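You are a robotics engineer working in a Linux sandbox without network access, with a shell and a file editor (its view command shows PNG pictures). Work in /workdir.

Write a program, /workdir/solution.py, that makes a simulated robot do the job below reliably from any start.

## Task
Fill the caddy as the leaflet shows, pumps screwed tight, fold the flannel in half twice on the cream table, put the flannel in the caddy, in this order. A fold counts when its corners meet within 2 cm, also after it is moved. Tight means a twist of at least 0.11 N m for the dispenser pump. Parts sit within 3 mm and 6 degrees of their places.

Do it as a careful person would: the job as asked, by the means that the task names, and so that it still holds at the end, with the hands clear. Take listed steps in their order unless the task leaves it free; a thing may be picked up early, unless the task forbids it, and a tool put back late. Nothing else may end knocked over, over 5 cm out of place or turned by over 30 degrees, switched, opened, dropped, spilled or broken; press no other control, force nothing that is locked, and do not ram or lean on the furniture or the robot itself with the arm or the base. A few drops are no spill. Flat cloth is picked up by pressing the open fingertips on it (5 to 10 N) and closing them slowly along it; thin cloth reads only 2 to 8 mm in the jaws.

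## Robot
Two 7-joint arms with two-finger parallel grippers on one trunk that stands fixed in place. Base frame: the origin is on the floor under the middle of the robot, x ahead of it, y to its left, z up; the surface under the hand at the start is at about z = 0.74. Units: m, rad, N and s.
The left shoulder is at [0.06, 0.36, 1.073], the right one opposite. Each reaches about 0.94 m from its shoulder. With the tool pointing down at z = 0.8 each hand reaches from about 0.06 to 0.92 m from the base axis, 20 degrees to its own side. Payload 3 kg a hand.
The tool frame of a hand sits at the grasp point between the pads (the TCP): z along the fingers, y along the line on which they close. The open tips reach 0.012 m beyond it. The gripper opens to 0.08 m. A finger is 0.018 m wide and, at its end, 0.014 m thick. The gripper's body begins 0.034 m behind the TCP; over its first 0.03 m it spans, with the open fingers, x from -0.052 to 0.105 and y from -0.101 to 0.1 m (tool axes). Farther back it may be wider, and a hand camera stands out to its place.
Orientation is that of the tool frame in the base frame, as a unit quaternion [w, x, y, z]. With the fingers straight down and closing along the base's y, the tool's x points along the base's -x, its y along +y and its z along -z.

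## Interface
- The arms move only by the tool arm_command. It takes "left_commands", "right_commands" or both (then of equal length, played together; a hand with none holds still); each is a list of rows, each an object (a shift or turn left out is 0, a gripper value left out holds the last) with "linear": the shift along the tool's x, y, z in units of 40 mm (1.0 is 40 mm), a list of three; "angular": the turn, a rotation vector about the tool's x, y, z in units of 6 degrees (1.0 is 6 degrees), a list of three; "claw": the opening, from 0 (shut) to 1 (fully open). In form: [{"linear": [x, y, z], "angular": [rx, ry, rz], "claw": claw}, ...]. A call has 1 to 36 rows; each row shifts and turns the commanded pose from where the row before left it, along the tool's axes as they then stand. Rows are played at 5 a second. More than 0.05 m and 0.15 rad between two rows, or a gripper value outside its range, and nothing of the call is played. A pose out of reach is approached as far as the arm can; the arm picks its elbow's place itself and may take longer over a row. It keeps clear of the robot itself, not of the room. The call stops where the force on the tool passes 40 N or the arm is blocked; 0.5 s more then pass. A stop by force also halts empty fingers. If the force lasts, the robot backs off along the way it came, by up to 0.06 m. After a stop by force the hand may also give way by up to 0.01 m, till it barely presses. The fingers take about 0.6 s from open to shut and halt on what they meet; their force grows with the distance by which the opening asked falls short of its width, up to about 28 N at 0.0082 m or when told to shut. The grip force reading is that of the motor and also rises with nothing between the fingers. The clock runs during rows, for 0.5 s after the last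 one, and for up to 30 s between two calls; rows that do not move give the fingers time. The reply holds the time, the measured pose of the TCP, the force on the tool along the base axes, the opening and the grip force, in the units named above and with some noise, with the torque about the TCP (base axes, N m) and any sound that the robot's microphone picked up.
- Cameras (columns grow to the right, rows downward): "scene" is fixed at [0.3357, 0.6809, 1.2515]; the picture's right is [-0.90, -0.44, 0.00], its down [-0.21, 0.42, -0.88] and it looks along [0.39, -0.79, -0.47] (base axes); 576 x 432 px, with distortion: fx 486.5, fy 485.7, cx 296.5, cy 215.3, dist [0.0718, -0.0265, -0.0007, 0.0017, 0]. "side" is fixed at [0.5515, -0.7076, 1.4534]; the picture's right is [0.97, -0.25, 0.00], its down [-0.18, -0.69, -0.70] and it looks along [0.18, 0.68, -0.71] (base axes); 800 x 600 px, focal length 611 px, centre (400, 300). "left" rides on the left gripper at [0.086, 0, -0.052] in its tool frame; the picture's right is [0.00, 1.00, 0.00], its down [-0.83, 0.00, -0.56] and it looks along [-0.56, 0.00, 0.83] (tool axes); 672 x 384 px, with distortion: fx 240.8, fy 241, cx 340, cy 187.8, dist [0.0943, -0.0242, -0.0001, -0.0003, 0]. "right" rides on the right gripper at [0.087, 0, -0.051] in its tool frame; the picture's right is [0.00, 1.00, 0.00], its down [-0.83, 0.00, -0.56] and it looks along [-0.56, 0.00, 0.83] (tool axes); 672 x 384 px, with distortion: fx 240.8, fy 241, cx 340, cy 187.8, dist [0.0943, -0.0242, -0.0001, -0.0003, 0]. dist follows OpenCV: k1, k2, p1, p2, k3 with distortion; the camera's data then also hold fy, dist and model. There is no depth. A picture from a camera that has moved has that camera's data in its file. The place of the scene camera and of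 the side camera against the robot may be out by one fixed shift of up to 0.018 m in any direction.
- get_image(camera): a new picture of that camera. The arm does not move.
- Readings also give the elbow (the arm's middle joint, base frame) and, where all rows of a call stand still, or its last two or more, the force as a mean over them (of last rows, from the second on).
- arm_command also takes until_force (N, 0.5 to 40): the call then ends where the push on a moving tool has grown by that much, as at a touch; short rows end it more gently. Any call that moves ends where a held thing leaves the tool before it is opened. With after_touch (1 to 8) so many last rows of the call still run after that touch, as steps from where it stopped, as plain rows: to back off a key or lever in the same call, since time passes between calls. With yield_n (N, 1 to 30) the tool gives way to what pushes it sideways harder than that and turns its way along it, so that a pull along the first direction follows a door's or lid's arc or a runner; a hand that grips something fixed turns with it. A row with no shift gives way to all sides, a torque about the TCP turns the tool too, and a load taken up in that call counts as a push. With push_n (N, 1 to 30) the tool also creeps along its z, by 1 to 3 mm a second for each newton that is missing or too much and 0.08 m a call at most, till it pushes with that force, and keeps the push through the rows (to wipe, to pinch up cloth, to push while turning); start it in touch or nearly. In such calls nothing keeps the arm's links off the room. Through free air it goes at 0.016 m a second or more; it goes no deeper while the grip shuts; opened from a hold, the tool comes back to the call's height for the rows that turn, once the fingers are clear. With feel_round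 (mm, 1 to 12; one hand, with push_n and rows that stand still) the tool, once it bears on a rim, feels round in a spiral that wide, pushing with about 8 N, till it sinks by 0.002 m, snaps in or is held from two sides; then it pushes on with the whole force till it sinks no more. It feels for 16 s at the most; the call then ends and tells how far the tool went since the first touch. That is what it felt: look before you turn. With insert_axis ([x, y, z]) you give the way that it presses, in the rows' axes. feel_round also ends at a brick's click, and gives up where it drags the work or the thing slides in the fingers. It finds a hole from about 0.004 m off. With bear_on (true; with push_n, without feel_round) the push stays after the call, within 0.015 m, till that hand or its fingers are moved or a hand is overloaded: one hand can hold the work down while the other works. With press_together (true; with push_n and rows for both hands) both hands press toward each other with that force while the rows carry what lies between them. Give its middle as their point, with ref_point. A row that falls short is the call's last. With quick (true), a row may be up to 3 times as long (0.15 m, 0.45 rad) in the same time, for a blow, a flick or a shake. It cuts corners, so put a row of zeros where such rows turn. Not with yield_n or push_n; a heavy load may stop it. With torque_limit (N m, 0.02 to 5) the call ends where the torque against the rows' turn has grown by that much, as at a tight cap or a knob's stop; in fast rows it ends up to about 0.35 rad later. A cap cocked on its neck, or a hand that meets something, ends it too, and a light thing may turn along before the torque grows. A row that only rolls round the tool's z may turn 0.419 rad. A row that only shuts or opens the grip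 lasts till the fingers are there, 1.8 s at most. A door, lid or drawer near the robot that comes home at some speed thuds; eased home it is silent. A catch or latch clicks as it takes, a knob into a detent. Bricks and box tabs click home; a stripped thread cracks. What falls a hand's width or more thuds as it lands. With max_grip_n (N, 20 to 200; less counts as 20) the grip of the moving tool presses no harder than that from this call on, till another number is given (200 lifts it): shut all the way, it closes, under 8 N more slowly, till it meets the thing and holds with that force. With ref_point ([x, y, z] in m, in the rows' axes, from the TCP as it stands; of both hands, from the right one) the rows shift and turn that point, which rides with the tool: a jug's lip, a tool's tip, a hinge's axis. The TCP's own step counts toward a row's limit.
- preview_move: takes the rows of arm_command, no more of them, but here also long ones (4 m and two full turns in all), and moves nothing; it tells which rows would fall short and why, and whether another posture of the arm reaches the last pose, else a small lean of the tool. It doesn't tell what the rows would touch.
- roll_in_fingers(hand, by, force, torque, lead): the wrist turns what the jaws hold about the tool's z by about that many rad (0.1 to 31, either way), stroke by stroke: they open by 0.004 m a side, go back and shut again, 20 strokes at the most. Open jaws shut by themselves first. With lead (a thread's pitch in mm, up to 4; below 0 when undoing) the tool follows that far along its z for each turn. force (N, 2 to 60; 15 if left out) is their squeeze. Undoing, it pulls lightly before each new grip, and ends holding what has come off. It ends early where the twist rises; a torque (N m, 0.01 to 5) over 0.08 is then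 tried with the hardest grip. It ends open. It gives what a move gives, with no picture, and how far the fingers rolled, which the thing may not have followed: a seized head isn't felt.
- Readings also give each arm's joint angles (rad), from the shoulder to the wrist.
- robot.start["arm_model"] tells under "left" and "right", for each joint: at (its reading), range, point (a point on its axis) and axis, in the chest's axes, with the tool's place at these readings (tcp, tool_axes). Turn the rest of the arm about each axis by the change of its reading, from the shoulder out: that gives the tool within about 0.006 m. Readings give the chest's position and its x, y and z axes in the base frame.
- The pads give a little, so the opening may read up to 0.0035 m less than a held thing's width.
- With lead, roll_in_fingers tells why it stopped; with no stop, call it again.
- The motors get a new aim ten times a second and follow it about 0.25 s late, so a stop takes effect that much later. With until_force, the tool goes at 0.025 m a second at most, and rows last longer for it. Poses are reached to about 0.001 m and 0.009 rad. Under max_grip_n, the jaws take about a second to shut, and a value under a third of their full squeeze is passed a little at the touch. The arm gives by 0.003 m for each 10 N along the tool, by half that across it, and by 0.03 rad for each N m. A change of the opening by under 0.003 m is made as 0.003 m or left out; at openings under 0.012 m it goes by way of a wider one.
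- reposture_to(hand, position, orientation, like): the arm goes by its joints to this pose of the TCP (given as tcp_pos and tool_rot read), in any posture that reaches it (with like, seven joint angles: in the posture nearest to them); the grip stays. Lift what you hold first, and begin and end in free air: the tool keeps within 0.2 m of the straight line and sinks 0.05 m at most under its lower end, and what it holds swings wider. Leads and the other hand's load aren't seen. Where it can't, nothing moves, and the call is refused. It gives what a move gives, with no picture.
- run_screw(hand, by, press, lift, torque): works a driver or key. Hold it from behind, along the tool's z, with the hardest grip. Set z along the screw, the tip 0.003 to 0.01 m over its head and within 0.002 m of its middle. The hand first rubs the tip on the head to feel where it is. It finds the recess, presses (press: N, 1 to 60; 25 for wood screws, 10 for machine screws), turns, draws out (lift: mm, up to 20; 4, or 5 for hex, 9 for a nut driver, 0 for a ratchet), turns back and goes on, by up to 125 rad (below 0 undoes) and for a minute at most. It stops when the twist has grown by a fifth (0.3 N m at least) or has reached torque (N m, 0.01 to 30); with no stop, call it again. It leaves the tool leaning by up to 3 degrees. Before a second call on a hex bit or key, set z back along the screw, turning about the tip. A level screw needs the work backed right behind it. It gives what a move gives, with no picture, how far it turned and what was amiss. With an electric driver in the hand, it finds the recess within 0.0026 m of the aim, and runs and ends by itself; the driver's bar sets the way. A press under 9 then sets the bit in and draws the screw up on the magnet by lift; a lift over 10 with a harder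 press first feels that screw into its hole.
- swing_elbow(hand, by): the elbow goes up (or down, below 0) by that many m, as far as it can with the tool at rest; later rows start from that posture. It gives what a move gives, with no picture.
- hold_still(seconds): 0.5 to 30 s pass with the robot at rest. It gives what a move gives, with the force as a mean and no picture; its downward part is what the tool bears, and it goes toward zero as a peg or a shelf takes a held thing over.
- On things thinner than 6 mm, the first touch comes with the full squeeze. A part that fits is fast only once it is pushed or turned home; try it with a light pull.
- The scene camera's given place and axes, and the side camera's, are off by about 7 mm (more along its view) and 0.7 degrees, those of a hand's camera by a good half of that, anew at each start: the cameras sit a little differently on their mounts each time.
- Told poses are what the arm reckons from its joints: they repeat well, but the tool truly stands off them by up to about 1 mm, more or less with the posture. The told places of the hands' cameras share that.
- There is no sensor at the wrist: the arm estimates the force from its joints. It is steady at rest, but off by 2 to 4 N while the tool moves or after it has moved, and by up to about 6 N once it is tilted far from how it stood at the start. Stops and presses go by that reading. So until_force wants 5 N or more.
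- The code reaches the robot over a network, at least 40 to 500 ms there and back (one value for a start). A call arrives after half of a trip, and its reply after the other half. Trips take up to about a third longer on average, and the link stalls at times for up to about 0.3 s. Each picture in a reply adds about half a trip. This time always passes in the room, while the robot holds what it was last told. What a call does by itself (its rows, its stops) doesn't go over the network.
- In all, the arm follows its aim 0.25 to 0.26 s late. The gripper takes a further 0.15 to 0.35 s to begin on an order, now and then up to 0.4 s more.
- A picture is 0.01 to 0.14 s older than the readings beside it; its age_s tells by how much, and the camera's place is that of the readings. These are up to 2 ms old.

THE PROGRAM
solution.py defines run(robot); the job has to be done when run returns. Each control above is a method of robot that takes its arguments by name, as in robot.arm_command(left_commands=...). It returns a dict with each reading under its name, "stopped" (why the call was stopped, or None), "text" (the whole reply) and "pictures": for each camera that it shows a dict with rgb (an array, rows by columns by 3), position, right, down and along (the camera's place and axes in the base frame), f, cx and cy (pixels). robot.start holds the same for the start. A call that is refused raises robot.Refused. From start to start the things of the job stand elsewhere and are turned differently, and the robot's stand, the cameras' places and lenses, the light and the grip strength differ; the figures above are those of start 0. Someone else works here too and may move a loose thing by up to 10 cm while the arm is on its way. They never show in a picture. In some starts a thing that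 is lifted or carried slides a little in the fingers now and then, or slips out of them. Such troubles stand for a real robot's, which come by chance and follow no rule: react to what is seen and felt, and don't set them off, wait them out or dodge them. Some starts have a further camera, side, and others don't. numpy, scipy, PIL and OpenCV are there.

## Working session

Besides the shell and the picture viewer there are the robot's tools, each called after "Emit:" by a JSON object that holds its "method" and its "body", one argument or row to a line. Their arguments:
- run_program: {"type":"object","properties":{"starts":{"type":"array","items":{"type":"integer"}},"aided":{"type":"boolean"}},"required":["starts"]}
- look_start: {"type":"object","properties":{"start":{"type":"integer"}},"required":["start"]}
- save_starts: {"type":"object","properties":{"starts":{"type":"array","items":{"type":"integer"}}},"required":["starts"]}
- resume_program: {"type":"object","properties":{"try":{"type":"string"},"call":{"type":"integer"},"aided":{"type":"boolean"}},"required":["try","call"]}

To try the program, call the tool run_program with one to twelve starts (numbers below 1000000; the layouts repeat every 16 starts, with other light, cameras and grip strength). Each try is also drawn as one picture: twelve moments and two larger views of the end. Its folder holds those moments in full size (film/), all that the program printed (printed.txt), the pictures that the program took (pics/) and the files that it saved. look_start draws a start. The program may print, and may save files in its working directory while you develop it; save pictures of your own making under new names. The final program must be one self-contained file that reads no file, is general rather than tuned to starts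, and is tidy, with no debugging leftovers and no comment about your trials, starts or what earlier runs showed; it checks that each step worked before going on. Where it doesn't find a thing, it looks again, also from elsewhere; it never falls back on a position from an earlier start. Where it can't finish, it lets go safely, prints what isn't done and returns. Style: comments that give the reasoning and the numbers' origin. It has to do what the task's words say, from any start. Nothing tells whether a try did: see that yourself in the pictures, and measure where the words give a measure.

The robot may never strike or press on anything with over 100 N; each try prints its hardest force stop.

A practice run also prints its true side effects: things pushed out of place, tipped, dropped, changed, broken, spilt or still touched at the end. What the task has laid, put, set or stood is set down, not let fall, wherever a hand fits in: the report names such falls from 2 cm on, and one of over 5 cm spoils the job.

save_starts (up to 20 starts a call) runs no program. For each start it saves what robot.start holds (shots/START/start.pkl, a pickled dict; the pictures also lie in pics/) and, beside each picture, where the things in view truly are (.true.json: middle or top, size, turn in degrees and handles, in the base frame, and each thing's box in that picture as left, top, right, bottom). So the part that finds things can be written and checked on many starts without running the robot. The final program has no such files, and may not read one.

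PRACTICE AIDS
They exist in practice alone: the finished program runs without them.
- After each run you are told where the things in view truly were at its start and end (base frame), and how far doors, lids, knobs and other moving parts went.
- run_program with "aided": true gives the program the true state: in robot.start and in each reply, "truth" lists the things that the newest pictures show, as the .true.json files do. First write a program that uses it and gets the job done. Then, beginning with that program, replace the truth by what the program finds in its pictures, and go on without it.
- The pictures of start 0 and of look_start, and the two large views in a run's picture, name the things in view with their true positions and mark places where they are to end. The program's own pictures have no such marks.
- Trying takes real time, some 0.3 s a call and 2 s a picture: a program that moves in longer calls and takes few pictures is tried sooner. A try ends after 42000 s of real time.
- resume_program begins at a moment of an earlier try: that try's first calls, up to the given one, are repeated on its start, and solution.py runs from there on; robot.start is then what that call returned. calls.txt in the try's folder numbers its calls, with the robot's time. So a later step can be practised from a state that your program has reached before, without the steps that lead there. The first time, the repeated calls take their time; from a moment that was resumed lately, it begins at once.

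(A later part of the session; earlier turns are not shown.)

View /workdir/v/a.png

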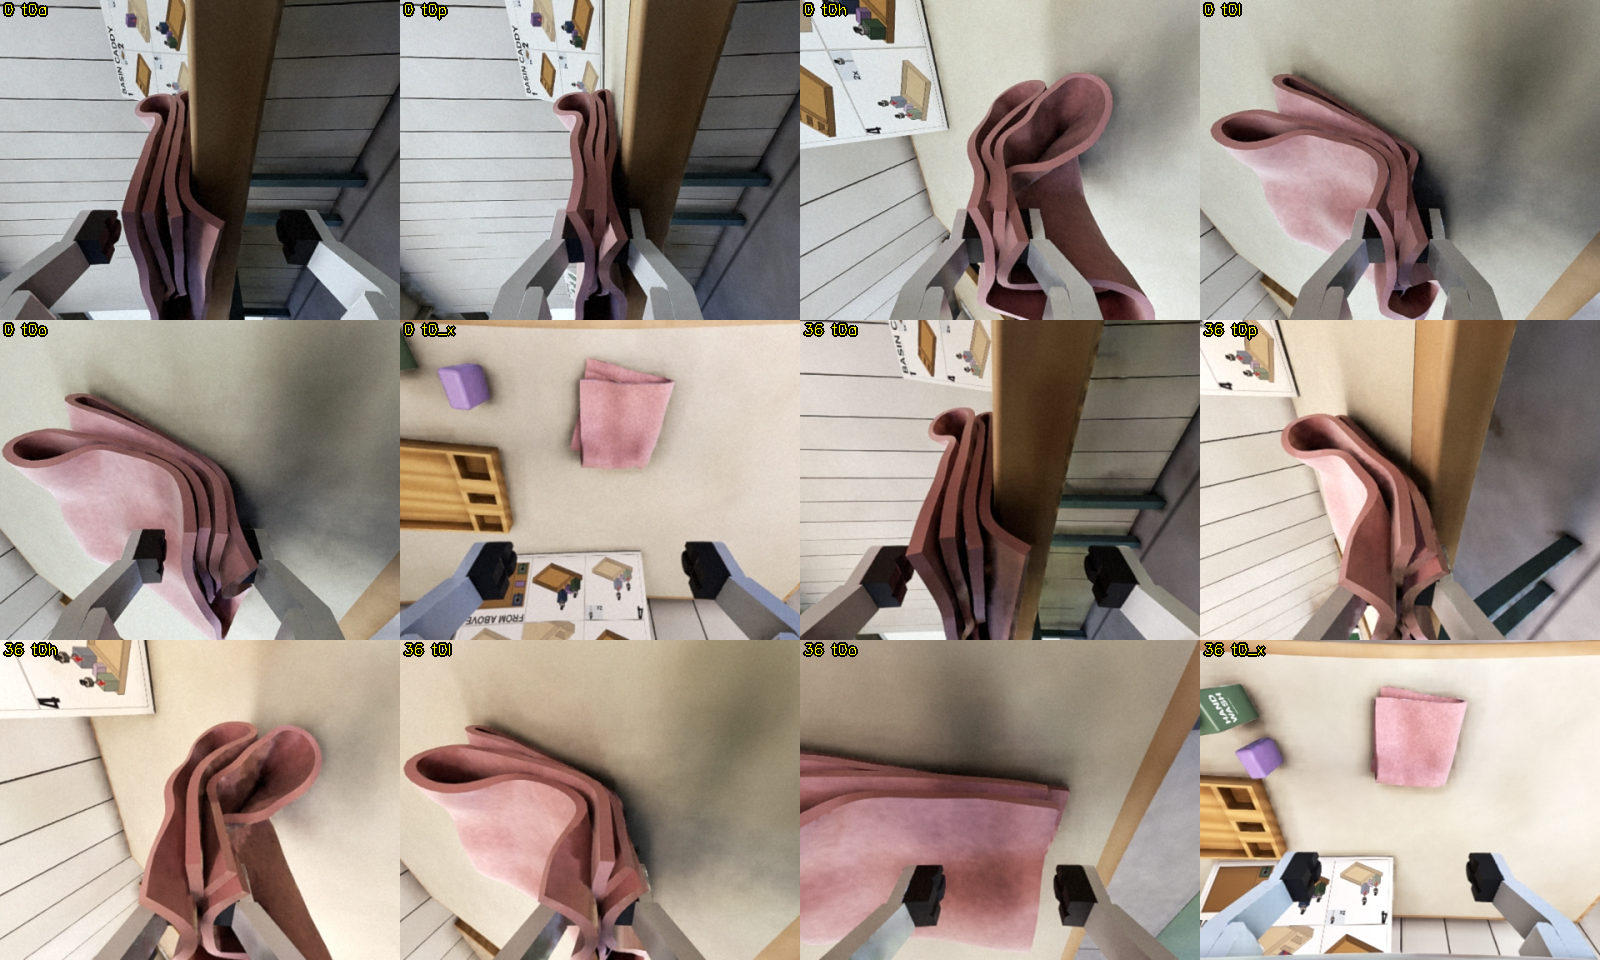

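```bash
cd /workdir; cp -r src src_029; cat /tmp/ed1.py | head -20; cat src/60_scene.py; cat src/00_head.py
```

```text
import re
def sub(f,a,b,n=1):
    s=open('/workdir/src/'+f).read(); assert s.count(a)>=1,(f,a); assert n!=1 or s.count(a)==1,(f,a,s.count(a)); open('/workdir/src/'+f,'w').write(s.replace(a,b))
def cut(f,a,b,new):
    s=open('/workdir/src/'+f).read(); i=s.index(a); j=s.index(b,i) if b else len(s); open('/workdir/src/'+f,'w').write(s[:i]+new+s[j:])
# ---------------------------------------------------------------------------------------------
# Keeping track of the caddy and its parts
# ---------------------------------------------------------------------------------------------
# Spots to look at when a thing's place is unknown; together they cover what the right hand reaches.
SEARCH = [(0.66, -0.08), (0.66, -0.27), (0.66, -0.46), (0.82, -0.25), (0.8, -0.48), (0.78, 0.05)]
LEAFLET_X = 0.95      # the leaflet, printed in the parts' colours, stands farther off than this
ON_END, ON_SIDE, ON_FACE = np.eye(3), rotation([0, math.pi / 2, 0]), rotation([math.pi / 2, 0, 0])
# How each may rest on a flat top. A fallen pump rolls on its collar till the spout touches.
ATTITUDES = {SOAP: (ON_END, ON_SIDE, ON_FACE), WASH: (ON_END, ON_SIDE), LOTION: (ON_END, ON_SIDE), HOLDER: (ON_END,),
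             PUMP: (ON_SIDE @ yawed(27), ON_SIDE @ yawed(153))}
REST = {'left': Pose([0.5, 0.36, 1.03], tool()), 'right': Pose([0.5, -0.33, 1.03], tool(30))}


def upside_down(body):
    return Pose(UP * body.size[2], ON_FACE @ ON_FACE)


class Scene:
    """The rigid things, as last seen by the right hand's camera."""

    def __init__(self, hand):
        self.hand = hand
        self.things = [Thing(body) for body in (CADDY, SOAP, WASH, LOTION, HOLDER, PUMP, PUMP)]
        self.caddy, self.soap, self.wash, self.lotion, self.holder, *self.pumps = self.things
        self.home = None        # where the caddy stood before the robot moved it
        self.load = []          # what has been put in the caddy
        self.heaps = []         # the flannel, as something to keep clear of

    def known(self, *but):
        return [thing for thing in self.things if thing.pose is not None and thing not in but]

    def loose(self):
        return self.known(*self.load)

    def riders(self):
        """The caddy and all that stands in it."""
        return [thing for thing in self.known() if self.caddy.under(thing.middle)]

    def shift_caddy(self, pose):
        shift = pose @ self.caddy.pose.inverse()
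        for thing in self.riders():
            thing.pose = pose if thing is self.caddy else shift @ thing.pose

    def room(self, points, *but):
        """How near these points come to the table or to a thing on it."""
        middle = points.mean(0)
        return min([points[:, 2].min() - TABLE] + [thing.gap(points) for thing in self.known(*but) + self.heaps
                                                   if dist(middle[:2], thing.middle[:2]) < 0.35])

    def view(self, xy, yaw, distance=0.3):
        """Look at a spot from 30 degrees off the vertical: from straight above, gloss hides colours."""
        for tilt in range(30, 60, 5):
            pose = self.hand.overhead(viewpoint(at(xy, TABLE + 0.04), self.hand.outward(xy) + yaw, tilt, distance))
            if dist(pose.points(EYE)[:2], xy) < (distance + 0.03) * math.sin(math.radians(tilt)):
                break
        self.hand.travel(pose)
        return self.hand.look()

    def best_fit(self, thing, starts, shots, freedoms=(ON_TABLE,)):
        """Take the best of the poses to which these starts lead, if edges and colour bear it out."""
        others, best = self.known(thing), (0.0, None)
        for start, ways in itertools.product(starts, freedoms):
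            pose, share = align(thing.body, start, shots, others, ways=ways)
            colour = agreement(thing.body, pose, shots, others)
            # A fit that is free to tilt always does a little better, so it has to do clearly better.
            score = share + colour - 0.15 * (ways == ANY_WAY)
            # Gloss may hide most of the colour of a thing whose edges show just where it is known to be.
            expected = thing.pose is not None and dist(thing.middle, pose.points(thing.body.middle)) < 0.008
            if (share > 0.5 and colour > 0.4 or expected and share > 0.75 and colour > 0.0) and score > best[0]:
                best = score, pose
        thing.pose = best[1] or thing.pose
        return best[1] is not None

    def confirm(self, thing, shots):
        """Whether the thing is still about where it was; its pose is refined."""
        return self.best_fit(thing, [thing.pose], shots)

    def spot(self, thing, shots):
        """Search these pictures for the thing. A part seen before may have fallen and lean on something."""
        body, others = thing.body, self.known(thing)
        starts = [thing.pose] * (thing.pose is not None)
        freedoms = (ON_TABLE, ANY_WAY) if starts and body.grips and thing not in self.load else (ON_TABLE,)
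        for shot in shots:
            if body is CADDY:
                starts.append(spot_caddy(shot, others)[0])
                continue
            free = shot.mask(body.colour) & shot.table_mask(0.03 if body is not HOLDER else 0.0)
            for other in others:
                if other.body.colour == body.colour:
                    free &= ~grown(shot.outline(other.pose.points(other.body.coloured)), 3)
            for blob in blobs(grown(free, 1), 120)[:3]:
                starts += [pose for pose in self.guess(shot, body, blob) if pose.p[0] < LEAFLET_X]
        return self.best_fit(thing, starts, shots, freedoms)

    def guess(self, shot, body, blob):
        """How the body may rest where this blob shows: on the table, in the caddy; a pump in a hole too."""
        in_caddy = self.caddy.under(shot.on_level(np.argwhere(blob).mean(0)[::-1], TABLE + RIM))
        found = guesses(shot, body, blob, ATTITUDES[body], TABLE + FLOOR * in_caddy)
        for collar in (HOLDER.size[2], FLOOR + LOOSE) if body is PUMP else ():
            found += guesses(shot, body, blob, [ON_END], TABLE + collar - TUBE)
        return found

    def locate(self, thing):
        """Find the thing in two pictures from different sides: where it was, else anywhere."""
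        for xy in ([] if thing.pose is None else [thing.middle[:2]]) + SEARCH:
            for _ in range(2):
                if not self.spot(thing, [self.view(xy, yaw) for yaw in (-35, 35)]):
                    break
                if dist(thing.middle[:2], xy) < 0.12:
                    if thing in (self.wash, self.lotion) and not thing.upright:
                        self.find_neck(thing)
                    return
                xy = thing.middle[:2]
        raise Trouble(f'the {thing.body.name} was not found')

    def find_neck(self, bottle):
        """A lying bottle's edges fit both ways round; a look across it shows which end has the neck."""
        body, xy = bottle.body, bottle.middle[:2]
        shot = self.view(xy, wrap(heading(bottle.pose.R[:, 2]) + 90 - self.hand.outward(xy), 180))
        neck = Body('neck', body.colour, body.prisms[1:])
        bottle.pose = max(bottle.pose, bottle.pose @ upside_down(body),
                          key=lambda pose: agreement(neck, pose, [shot], self.known(bottle)))

    def relocate(self, thing):
        """Locate a thing anew. What stands in the caddy has moved with it."""
        before = thing.pose
        self.locate(thing)
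        if thing is self.caddy:
            thing.pose, seen = before, thing.pose
            self.shift_caddy(seen)

    def missing(self, shot):
        """The things in whose place this picture shows bare table."""
        return [thing for thing in self.known() if agreement(thing.body, thing.pose, [shot], self.known(thing)) < -0.3]

    def calibrate(self):
        """Find the caddy and, from three sides of it, how the hand's camera truly sits on its mount."""
        hand, caddy = self.hand, self.caddy
        for xy in sorted(SEARCH, reverse=True):
            start, share = spot_caddy(self.view(xy, 0), [])
            if share > 0.3:
                shots = []
                for yaw in (70, 0, -70):
                    hand.travel(viewpoint(start.points(CADDY.middle), yaw, 30, 0.28))
                    shots.append(hand.look())
                for pose in (start, start.turned(180)):
                    caddy.pose, share = align(CADDY, pose, shots, mount=hand.mount, reaches=(12, 8, 5, 3, 2.5, 2.5))
                    if share > 0.75:
                        self.home = caddy.pose
                        return
        raise Trouble('the caddy was not found')

    def survey(self):
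        """Find all the parts: first along the table's near edge, then each one that is missing."""
        for xy in SEARCH[:3]:
            shots = [self.view(xy, yaw) for yaw in (-35, 35)]
            for thing in self.things:
                if thing.pose is None and self.spot(thing, shots) and dist(thing.middle[:2], xy) > 0.14:
                    thing.pose = None
        for thing in self.things:
            if thing.pose is None:
                self.locate(thing)

    def calibrate_by_caddy(self, hand):
        """The other camera's mount, from the caddy, whose place is known by now."""
        for _ in range(3):
            self.hand.travel(Pose([0.45, -0.5, 1.05], tool()))
            shots = []
            for roll in (45, 0, -45):
                hand.travel(hand.overhead(viewpoint(self.caddy.middle, -50, 50, 0.44, roll)))
                shots.append(hand.look())
            hand.travel(REST[hand.name])
            if align(CADDY, self.caddy.pose, shots, self.known(self.caddy), ways=(), mount=hand.mount,
                     reaches=(9, 6, 4, 2.5, 2.5))[1] > 0.6:
                return
            hand.mount[:] = 0.0
            self.locate(self.caddy)
        raise Trouble('the two cameras do not agree on the caddy')


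"""Fill the basin caddy as its leaflet shows, fold the flannel twice and lay it in the tray."""
import collections
import contextlib
import functools
import heapq
import itertools
import math

import cv2
import numpy as np
from scipy.optimize import least_squares
from scipy.spatial.transform import Rotation


class Trouble(Exception):
    """A step can't be completed."""


def retried(step, recover, tries):
    """Run a step; after a trouble, recover and run it again."""
    for attempt in range(tries):
        try:
            if attempt:
                recover()
            return step()
        except Trouble as trouble:
            if attempt == tries - 1:
                raise
            print('Trying again:', trouble)
```

```bash
cd /workdir; wc -l src/*.py; cat src/00_head.py src/10_geometry.py src/20_things.py src/50_motion.py
```

```text
    31 src/00_head.py
   109 src/10_geometry.py
   158 src/20_things.py
   142 src/30_pictures.py
   170 src/40_fitting.py
   103 src/45_outline.py
   176 src/50_motion.py
   180 src/60_scene.py
   126 src/65_planning.py
   104 src/67_sliding.py
   348 src/70_filling.py
   367 src/80_flannel.py
    39 src/90_run.py
  2053 total
"""Fill the basin caddy as its leaflet shows, fold the flannel twice and lay it in the tray."""
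import collections
import contextlib
import functools
import heapq
import itertools
import math

import cv2
import numpy as np
from scipy.optimize import least_squares
from scipy.spatial.transform import Rotation


class Trouble(Exception):
    """A step can't be completed."""


def retried(step, recover, tries):
    """Run a step; after a trouble, recover and run it again."""
    for attempt in range(tries):
        try:
            if attempt:
                recover()
            return step()
        except Trouble as trouble:
            if attempt == tries - 1:
                raise
            print('Trying again:', trouble)


# ---------------------------------------------------------------------------------------------
# Geometry. Lengths are in m; headings, yaws and leans are in degrees.
# ---------------------------------------------------------------------------------------------
TABLE = 0.74
UP = np.array([0.0, 0.0, 1.0])


def unit(v):
    return np.asarray(v, float) / np.linalg.norm(v)


def heading(v):
    return math.degrees(math.atan2(v[1], v[0]))


def towards(angle):
    return np.array([math.cos(math.radians(angle)), math.sin(math.radians(angle))])


def wrap(angle, period=360.0):
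    return (angle + period / 2) % period - period / 2


def at(xy, z):
    return np.array([xy[0], xy[1], z])


def dist(a, b):
    return float(np.linalg.norm(np.subtract(a, b)))


def rotation(vector):
    return Rotation.from_rotvec(vector).as_matrix()


def rotvec(matrix):
    return Rotation.from_matrix(matrix).as_rotvec()


def yawed(angle):
    (c, s) = towards(angle)
    return np.array([[c, -s, 0.0], [s, c, 0.0], [0.0, 0.0, 1.0]])


def tipped(lean, toward):
    """The turn that swings a thing's lower end by `lean` toward the heading `toward`."""
    return rotation(at(towards(toward - 90), 0.0) * math.radians(lean))


def tool(yaw=0.0, lean=0.0, toward=None):
    """Fingers down, the hand's camera looking along `yaw`; then the fingers lean `toward`."""
    return tipped(lean, yaw if toward is None else toward) @ yawed(yaw) @ np.diag([-1.0, 1.0, -1.0])


def box_corners(low, high):
    return np.array(list(itertools.product(*zip(low, high))), float)


class Pose:
    """A place and an orientation."""

    def __init__(self, p, R):
        self.p, self.R = np.array(p, float), np.array(R, float)

    @classmethod
    def standing(cls, x, y, yaw, z=TABLE):
        return cls([x, y, z], yawed(yaw))

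    def __matmul__(self, other):
        return Pose(self.points(other.p), self.R @ other.R)

    def points(self, local):
        return np.asarray(local, float) @ self.R.T + self.p

    def local(self, points):
        return (np.asarray(points, float) - self.p) @ self.R

    def inverse(self):
        return Pose(-self.p @ self.R, self.R.T)

    def shifted(self, by):
        return Pose(self.p + by, self.R)

    def raised_to(self, z):
        return Pose(at(self.p, z), self.R)

    def turned(self, angle):
        return Pose(self.p, self.R @ yawed(angle))

    def nudged(self, step):
        """Shifted by step[:3] and turned by step[3:] (rad), both along its own axes."""
        return self @ Pose(step[:3], rotation(step[3:]))

    def between(self, other, share):
        return Pose(self.p + (other.p - self.p) * share,
                    self.R @ rotation(rotvec(self.R.T @ other.R) * share))

    def angle_to(self, other):
        return math.degrees(np.linalg.norm(rotvec(self.R.T @ other.R)))

    @property
    def xy(self):
        return self.p[:2]

    @property
    def yaw(self):
        return heading(self.R[:, 0])


# ---------------------------------------------------------------------------------------------
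# The things, as measured. Each has its origin in the middle of its underside, z up.
# ---------------------------------------------------------------------------------------------
# Mixes of red, green and blue in which a thing is darker than what lies round it. Wood has 0.55 as
# much blue as red in light and in shade, so NOT_WOOD is zero all over it. The other three are about
# zero on all that is grey, so that shadows, gloss and lettering make no edges.
GREY, ANY_CHANGE, NOT_WOOD = np.ones(3) / 3, np.zeros(3), np.array([-0.55, 0.0, 1.0])
NOT_PURPLE, NOT_BLUE, NOT_GREEN = np.array([[-0.8, 2.0, -1.2], [1.0, 0.0, -0.9], [2.0, -2.2, 0.3]])


def rectangle(length, width, x=0.0, y=0.0):
    return np.array([[1, -1], [1, 1], [-1, 1], [-1, -1]]) * [length / 2, width / 2] + [x, y]


def circle(diameter):
    """Twenty corners; 1.008 sets the sides as far inside the circle as the corners are outside."""
    return np.array([towards(a) for a in range(0, 360, 18)]) * diameter / 2 * 1.008


def shell(low, high, pitch=0.011):
    """Points all over the surface of a box."""
    steps = [np.linspace(a, b, 1 + math.ceil((b - a) / pitch)) for a, b in zip(low, high)]
    grid = np.stack(np.meshgrid(*steps), -1).reshape(-1, 3)
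    return grid[((grid == low) | (grid == high)).any(1)]


class Prism:
    """An upright convex piece. Its edges are looked for in the colour mix `dark_in`, if any."""

    def __init__(self, polygon, bottom, top, dark_in=None, rounding=0.0):
        self.dark_in, self.rounding = dark_in, rounding
        self.corners = np.array([at(p, z) for z in (bottom, top) for p in polygon])
        self.low, self.high = self.corners.min(0), self.corners.max(0)
        sides = [at(unit([d[1], -d[0]]), 0.0) for d in np.roll(polygon, -1, axis=0) - polygon]
        self.normals = np.array(sides + [UP, -UP])
        self.offsets = (self.corners @ self.normals.T).max(0)
        self.edges = []
        for k, side in enumerate(sides):
            after = (k + 1) % len(sides)
            inward = -rounding * (side + sides[k - 1]), -rounding * (side + sides[after])
            low = [at(polygon[i], bottom + rounding) + d for i, d in zip((k, after), inward)]
            high = [at(polygon[i], top - rounding) + d for i, d in zip((k, after), inward)]
            self.edges += [(*low, side, -UP), (*high, side, UP), (low[0], high[0], side, sides[k - 1])]

    def contour(self, eye):
        """Its edges that stand against the background as seen from `eye`: (from, to, outward, mix)."""
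        found = []
        for a, b, one, other in self.edges if self.dark_in is not None else ():
            sight = eye - (a + b) / 2
            if (one @ sight > 0) != (other @ sight > 0):
                out = unit(np.cross(b - a, sight))
                out *= np.sign(out @ (one + other))
                found.append((a + out * self.rounding, b + out * self.rounding, out, self.dark_in))
        return found

    def core(self):
        """Points inside it, well off its faces."""
        size = self.high - self.low
        inset = np.minimum(0.2 * size, 0.012)
        steps = [np.linspace(a, b, max(4, round(length / 0.025)))
                 for a, b, length in zip(self.low + inset, self.high - inset, size)]
        return np.array(list(itertools.product(*steps)))

    def gap(self, points):
        """How near these points come to it, at the least."""
        return (points @ self.normals.T - self.offsets).max(1).min()

    def hides(self, points, eye, margin):
        """Which of the sight lines from these points to `eye` pass within `margin` of it."""
        slopes = (eye - points) @ self.normals.T + 1e-12
        shares = (self.offsets + margin - points @ self.normals.T) / slopes
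        return np.where(slopes < 0, shares, 0.0).max(1) < np.where(slopes > 0, shares, 1.0).min(1)


class Body:
    """A shape: `prisms` as seen (the first has its colour), `openings` in its top, `solids` as felt.

    It is the same again after a turn by `symmetry` about its z, and is gripped at one of the
    heights `grips` on that axis.
    """

    def __init__(self, name, colour, prisms, symmetry=360.0, grips=(), openings=(), solids=None):
        self.name, self.colour, self.symmetry, self.grips = name, colour, symmetry, grips
        self.prisms, self.openings, self.solids = prisms, openings, solids or prisms
        self.corners = np.vstack([prism.corners for prism in prisms])
        self.size = prisms[0].high - prisms[0].low
        self.middle = prisms[0].corners.mean(0)
        self.skin = np.vstack([shell(prism.low, prism.high) for prism in prisms])
        coloured = [prism for prism in prisms if prism.dark_in is prisms[0].dark_in]
        self.coloured = np.vstack([prism.corners for prism in coloured])
        self.core = np.vstack([prism.core() for prism in coloured])
        self.telling = 32 * len(coloured)     # so many points of the core have to be in sight

    def rims(self):
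        """The edges of the openings: going outward from the top face, it gets darker."""
        top = self.corners[:, 2].max()
        for polygon in self.openings:
            for a, b in zip(polygon, np.roll(polygon, -1, axis=0)):
                yield at(a, top), at(b, top), at(unit([a[1] - b[1], b[0] - a[0]]), 0.0), -GREY


# The caddy's x runs from the pockets to the tray; -y is its front, with the hand wash's pocket.
POCKET_X, POCKET_Y, TRAY_X = -0.0966, 0.0677, 0.031
FLOOR, RIM = 0.006, 0.030
WALLS = [rectangle(0.26, 0.006, 0.0, -0.095), rectangle(0.26, 0.006, 0.0, 0.095),
         rectangle(0.006, 0.196, 0.127), rectangle(0.009, 0.196, -0.1255), rectangle(0.0104, 0.196, -0.0672),
         rectangle(0.0485, 0.0304, POCKET_X, -0.0283), rectangle(0.0485, 0.0304, POCKET_X, 0.0283)]
CADDY = Body('caddy', 'wood', [Prism(rectangle(0.26, 0.196), 0.0, RIM, NOT_WOOD)],
             openings=[rectangle(0.186, 0.184, TRAY_X), rectangle(0.0485, 0.0262, POCKET_X),
                       rectangle(0.0485, 0.0485, POCKET_X, POCKET_Y),
                       rectangle(0.0485, 0.0485, POCKET_X, -POCKET_Y)],
             solids=[Prism(rectangle(0.26, 0.196), 0.0, FLOOR)] + [Prism(wall, 0.0, RIM) for wall in WALLS])
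SOAP = Body('soap', 'purple', [Prism(rectangle(0.046, 0.024), 0.0, 0.062, NOT_PURPLE, 0.004)], 180.0,
            (0.046, 0.053, 0.016))
NECK_TOP = 0.098
LOTION, WASH = (
    Body(name, colour, [Prism(rectangle(0.046, 0.046), 0.0, 0.084, mix, 0.003), Prism(circle(0.024), 0.084, NECK_TOP)],
         90.0, (0.072, 0.078), [circle(0.017)])
    for name, colour, mix in (('hand lotion', 'blue', NOT_BLUE), ('hand wash', 'green', NOT_GREEN)))
HOLDER = Body('pump holder', 'wood', [Prism(rectangle(0.11, 0.06), 0.0, 0.075, NOT_WOOD)], 180.0)
# A pump's origin is the underside of its collar; the spout points along -y. Its prisms are the
# head, the spout, its nozzle, the stem, the chrome collar and the dip tube.
COLLAR, TUBE = 0.031, 0.062
LOOSE, TIGHT = NECK_TOP - 0.003, NECK_TOP - 0.012     # the collar's height on its bottle
PUMP = Body('pump', 'black', [
    Prism(circle(0.0195), 0.031, 0.0425, GREY, 0.0005),
    Prism(rectangle(0.0058, 0.025, 0.0, -0.0125), 0.0345, 0.0402, GREY, 0.0025),
    Prism(rectangle(0.005, 0.007, 0.0, -0.0255), 0.0325, 0.0385, GREY, 0.002),
    Prism(circle(0.008), 0.018, 0.031, GREY), Prism(circle(COLLAR), 0.0, 0.018, ANY_CHANGE),
    Prism(circle(0.0055), -TUBE, 0.0, ANY_CHANGE)], grips=(0.0155,))


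class Thing:
    """A body and where it is; its pose is None while that isn't known."""

    def __init__(self, body, pose=None):
        self.body, self.pose = body, pose

    @property
    def middle(self):
        return self.pose.points(self.body.middle)

    @property
    def upright(self):
        return abs(self.pose.R[2, 2]) > 0.98

    def under(self, point):
        return all(np.abs(self.pose.local(point)[:2]) < self.body.size[:2] / 2)

    def gap(self, points):
        local = self.pose.local(points)
        return min(solid.gap(local) for solid in self.body.solids)

    def hides(self, points, eye, margin=0.0015):
        local, eye = self.pose.local(points), self.pose.local(eye)
        return np.any([solid.hides(local, eye, margin) for solid in self.body.solids], axis=0)


# ---------------------------------------------------------------------------------------------
# Moving the arms
# ---------------------------------------------------------------------------------------------
WIDE = 0.08                          # the gripper's full opening
TIP = 0.012                          # how far the fingertips reach beyond the TCP
ROW_SHIFT, ROW_TURN = 0.048, 8.0     # just under a row's limits of 0.05 m and 0.15 rad
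EYE, EYE_AXIS = np.array([0.086, 0.0, -0.052]), unit([-0.56, 0.0, 0.83])
EYE_TILT = 34.0                      # the angle between the camera's axis and the fingers
# The hand above the fingers: its slim body, the box on its back and the camera on its stalk.
HAND_BODY = np.vstack([shell([-0.032, -0.103, -0.09], [0.032, 0.103, -0.034]),
                       shell([-0.052, -0.045, -0.11], [-0.032, 0.045, -0.05]),
                       shell([0.04, -0.02, -0.09], [0.106, 0.02, -0.034])])
CRUISE = TABLE + 0.15                # over all that stands on the table: a fitted pump is 0.135 high


@functools.lru_cache(maxsize=32)
def gripper(opening):
    """Points all over the hand, in the tool's frame. Above the pads the fingers splay outward."""
    y = opening / 2
    finger = np.vstack([shell([-0.009, y, -0.012], [0.009, y + 0.015, TIP]),
                        shell([-0.012, y + 0.005, -0.034], [0.012, y + 0.026, -0.012])])
    return np.vstack([finger, finger * [1, -1, 1], HAND_BODY])


def viewpoint(target, yaw, tilt, distance, roll=0.0):
    """The hand's pose that has its camera look at the target along `yaw`, `tilt` off the vertical."""
    R = tool(yaw, tilt - EYE_TILT)
    sight = R @ EYE_AXIS
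    R = rotation(sight * math.radians(roll)) @ R
    return Pose(target - distance * sight - R @ EYE, R)


class Hand:
    """One arm with its gripper and camera, as last read."""

    def __init__(self, arms, name):
        self.arms, self.name = arms, name
        start = arms.robot.start
        self.shoulder = np.add(start['chest position'], start['arm_model'][name]['point'][1])
        self.mount, self.cream = np.zeros(6), None
        self.read(start)

    def read(self, reply):
        w, x, y, z = reply[self.name + '_tool_rot']
        self.pose = Pose(reply[self.name + '_tcp_pos'], Rotation.from_quat([x, y, z, w]).as_matrix())
        self.aim = self.pose
        self.width = reply[self.name + '_grip_width']
        self.force = np.array(reply[self.name + '_contact_force'])

    def outward(self, p):
        return heading(np.subtract(p[:2], self.shoulder[:2]))

    def stretch(self, pose):
        """From shoulder to wrist. By arm_model the wrist is 0.207 behind the TCP and 0.088 aside."""
        z = pose.R[:, 2]
        arm = pose.p - 0.207 * z - self.shoulder
        return math.hypot(arm @ z, np.linalg.norm(arm - (arm @ z) * z) - 0.088)

    def twist(self, pose):
        """The hand's yaw against the arm, which is what the last joint has to give."""
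        z = pose.R[:, 2]
        upright = rotation(np.cross(z, -UP) / np.sinc(math.acos(np.clip(-z[2], -1, 1)) / math.pi)) @ pose.R
        return wrap(heading(-upright[:, 0]) - self.outward(pose.p))

    def reaches(self, pose):
        # The elbow's stop leaves 0.70 m to the wrist. The last joint gives 119 degrees toward the
        # arm's own side and 209 the other way.
        inward = self.twist(pose) * -np.sign(self.shoulder[1])
        return self.stretch(pose) < 0.697 and -113 < inward < 150

    def leaning(self, p, yaw, toward=None, least=0.0):
        """The pose at p with the least lean that is within the arm's reach."""
        toward = self.outward(p) if toward is None else toward
        for lean in np.arange(least, 60.0, 2.0):
            pose = Pose(p, tool(yaw, lean, toward))
            if self.stretch(pose) < 0.695:
                break
        return pose

    def move(self, *poses, **options):
        return self.arms.move({self: poses}, **options)

    def route(self, start, end):
        """The poses that lead from one to the other; a wide turn must go the way the wrist can."""
        twists = self.twist(start), self.twist(end)
        middle = (start.p + end.p) / 2
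        turn = [self.leaning(middle, self.outward(middle) + np.mean(twists))]
        return turn * int(np.ptp(twists) > 140) + [end]

    def overhead(self, pose):
        """The pose raised till the whole hand is at cruising height, as near as the arm reaches."""
        pose = pose.shifted(UP * max(0.0, CRUISE - pose.points(gripper(WIDE))[:, 2].min()))
        while self.stretch(pose) > 0.695:
            pose = pose.shifted(at(towards(self.outward(pose.p)) * -0.003, 0.0))
        return pose

    def travel(self, pose, opening=WIDE):
        """Go up, across and down to a pose with the empty hand; the fingers move only once it is up."""
        up, over = self.overhead(self.pose), self.overhead(pose)
        if dist(up.p, self.pose.p) > 0.002:
            self.arms.insist(self.move(up))
        self.arms.insist(self.move(*self.route(up, over), pose, opening=opening, settle=1))

    def grip(self, opening):
        self.arms.grip([self], opening)

    def look(self):
        picture = self.arms.robot.get_image(camera=self.name)['pictures'][self.name]
        shot = Shot(picture, self.pose, self.width, self.mount, self.cream)
        self.cream = shot.cream if self.cream is None else self.cream
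        return shot


class Arms:
    """Turns poses into rows of arm_command and keeps the readings."""

    def __init__(self, robot):
        self.robot, self.stopped = robot, None
        self.left, self.right = self.hands = Hand(self, 'left'), Hand(self, 'right')

    def call(self, control, **arguments):
        reply = getattr(self.robot, control)(**arguments)
        self.stopped = reply.get('stopped')
        for hand in self.hands:
            hand.read(reply)
        return reply

    def play(self, paths, openings, pressing=False, **options):
        """Play one pose and one opening (or None) a row for each hand. Tells whether they arrived.

        Rows count from the commanded pose. In free air that is the measured one; a hand that
        is `pressing` stands off it by what the arm gives, so its aim is remembered.
        """
        for first in range(0, len(openings), 36):
            commands = {}
            for hand, path in paths.items():
                rows, before = [], hand.aim
                for pose, opening in zip(path[first:first + 36], openings[first:first + 36]):
                    row = {'linear': (before.local(pose.p) / 0.04).tolist(),
                           'angular': (rotvec(before.R.T @ pose.R) / math.radians(6)).tolist()}
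                    rows.append(row if opening is None else {**row, 'claw': float(np.clip(opening / WIDE, 0, 1))})
                    before = pose
                commands[hand.name + '_commands'] = rows
            ends = {hand: path[:first + 36][-1] for hand, path in paths.items()}
            self.call('arm_command', **commands, **options)
            if self.stopped or any(dist(hand.pose.p, end.p) > 0.009 or hand.pose.angle_to(end) > 5
                                   for hand, end in ends.items()):
                return False
            for hand, end in ends.items():
                hand.aim = end if pressing else hand.pose
        return True

    def move(self, routes, speed=0.24, turn=ROW_TURN, opening=None, settle=0, **options):
        """Go straight from pose to pose, all hands in step."""
        paths = {hand: [hand.aim] for hand in routes}
        for stage in zip(*routes.values()):
            legs = [(hand, path[-1], pose) for (hand, path), pose in zip(paths.items(), stage)]
            count = math.ceil(max(max(dist(a.p, b.p) / min(speed / 5, ROW_SHIFT), a.angle_to(b) / turn, 1e-6)
                                  for _, a, b in legs))
            for hand, a, b in legs:
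                paths[hand] += [a.between(b, k / count) for k in range(1, count + 1)]
        paths = {hand: path[1:] + path[-1:] * settle for hand, path in paths.items()}
        return self.play(paths, [opening] * len(next(iter(paths.values()))), **options)

    def insist(self, arrived):
        if not arrived:
            raise Trouble(self.stopped or 'an arm fell short of its aim')

    def grip(self, hands, opening):
        aims = [hand.aim for hand in hands]
        self.play({hand: [hand.aim] for hand in hands}, [opening])
        if not self.stopped:
            for hand, aim in zip(hands, aims):
                hand.aim = aim
```

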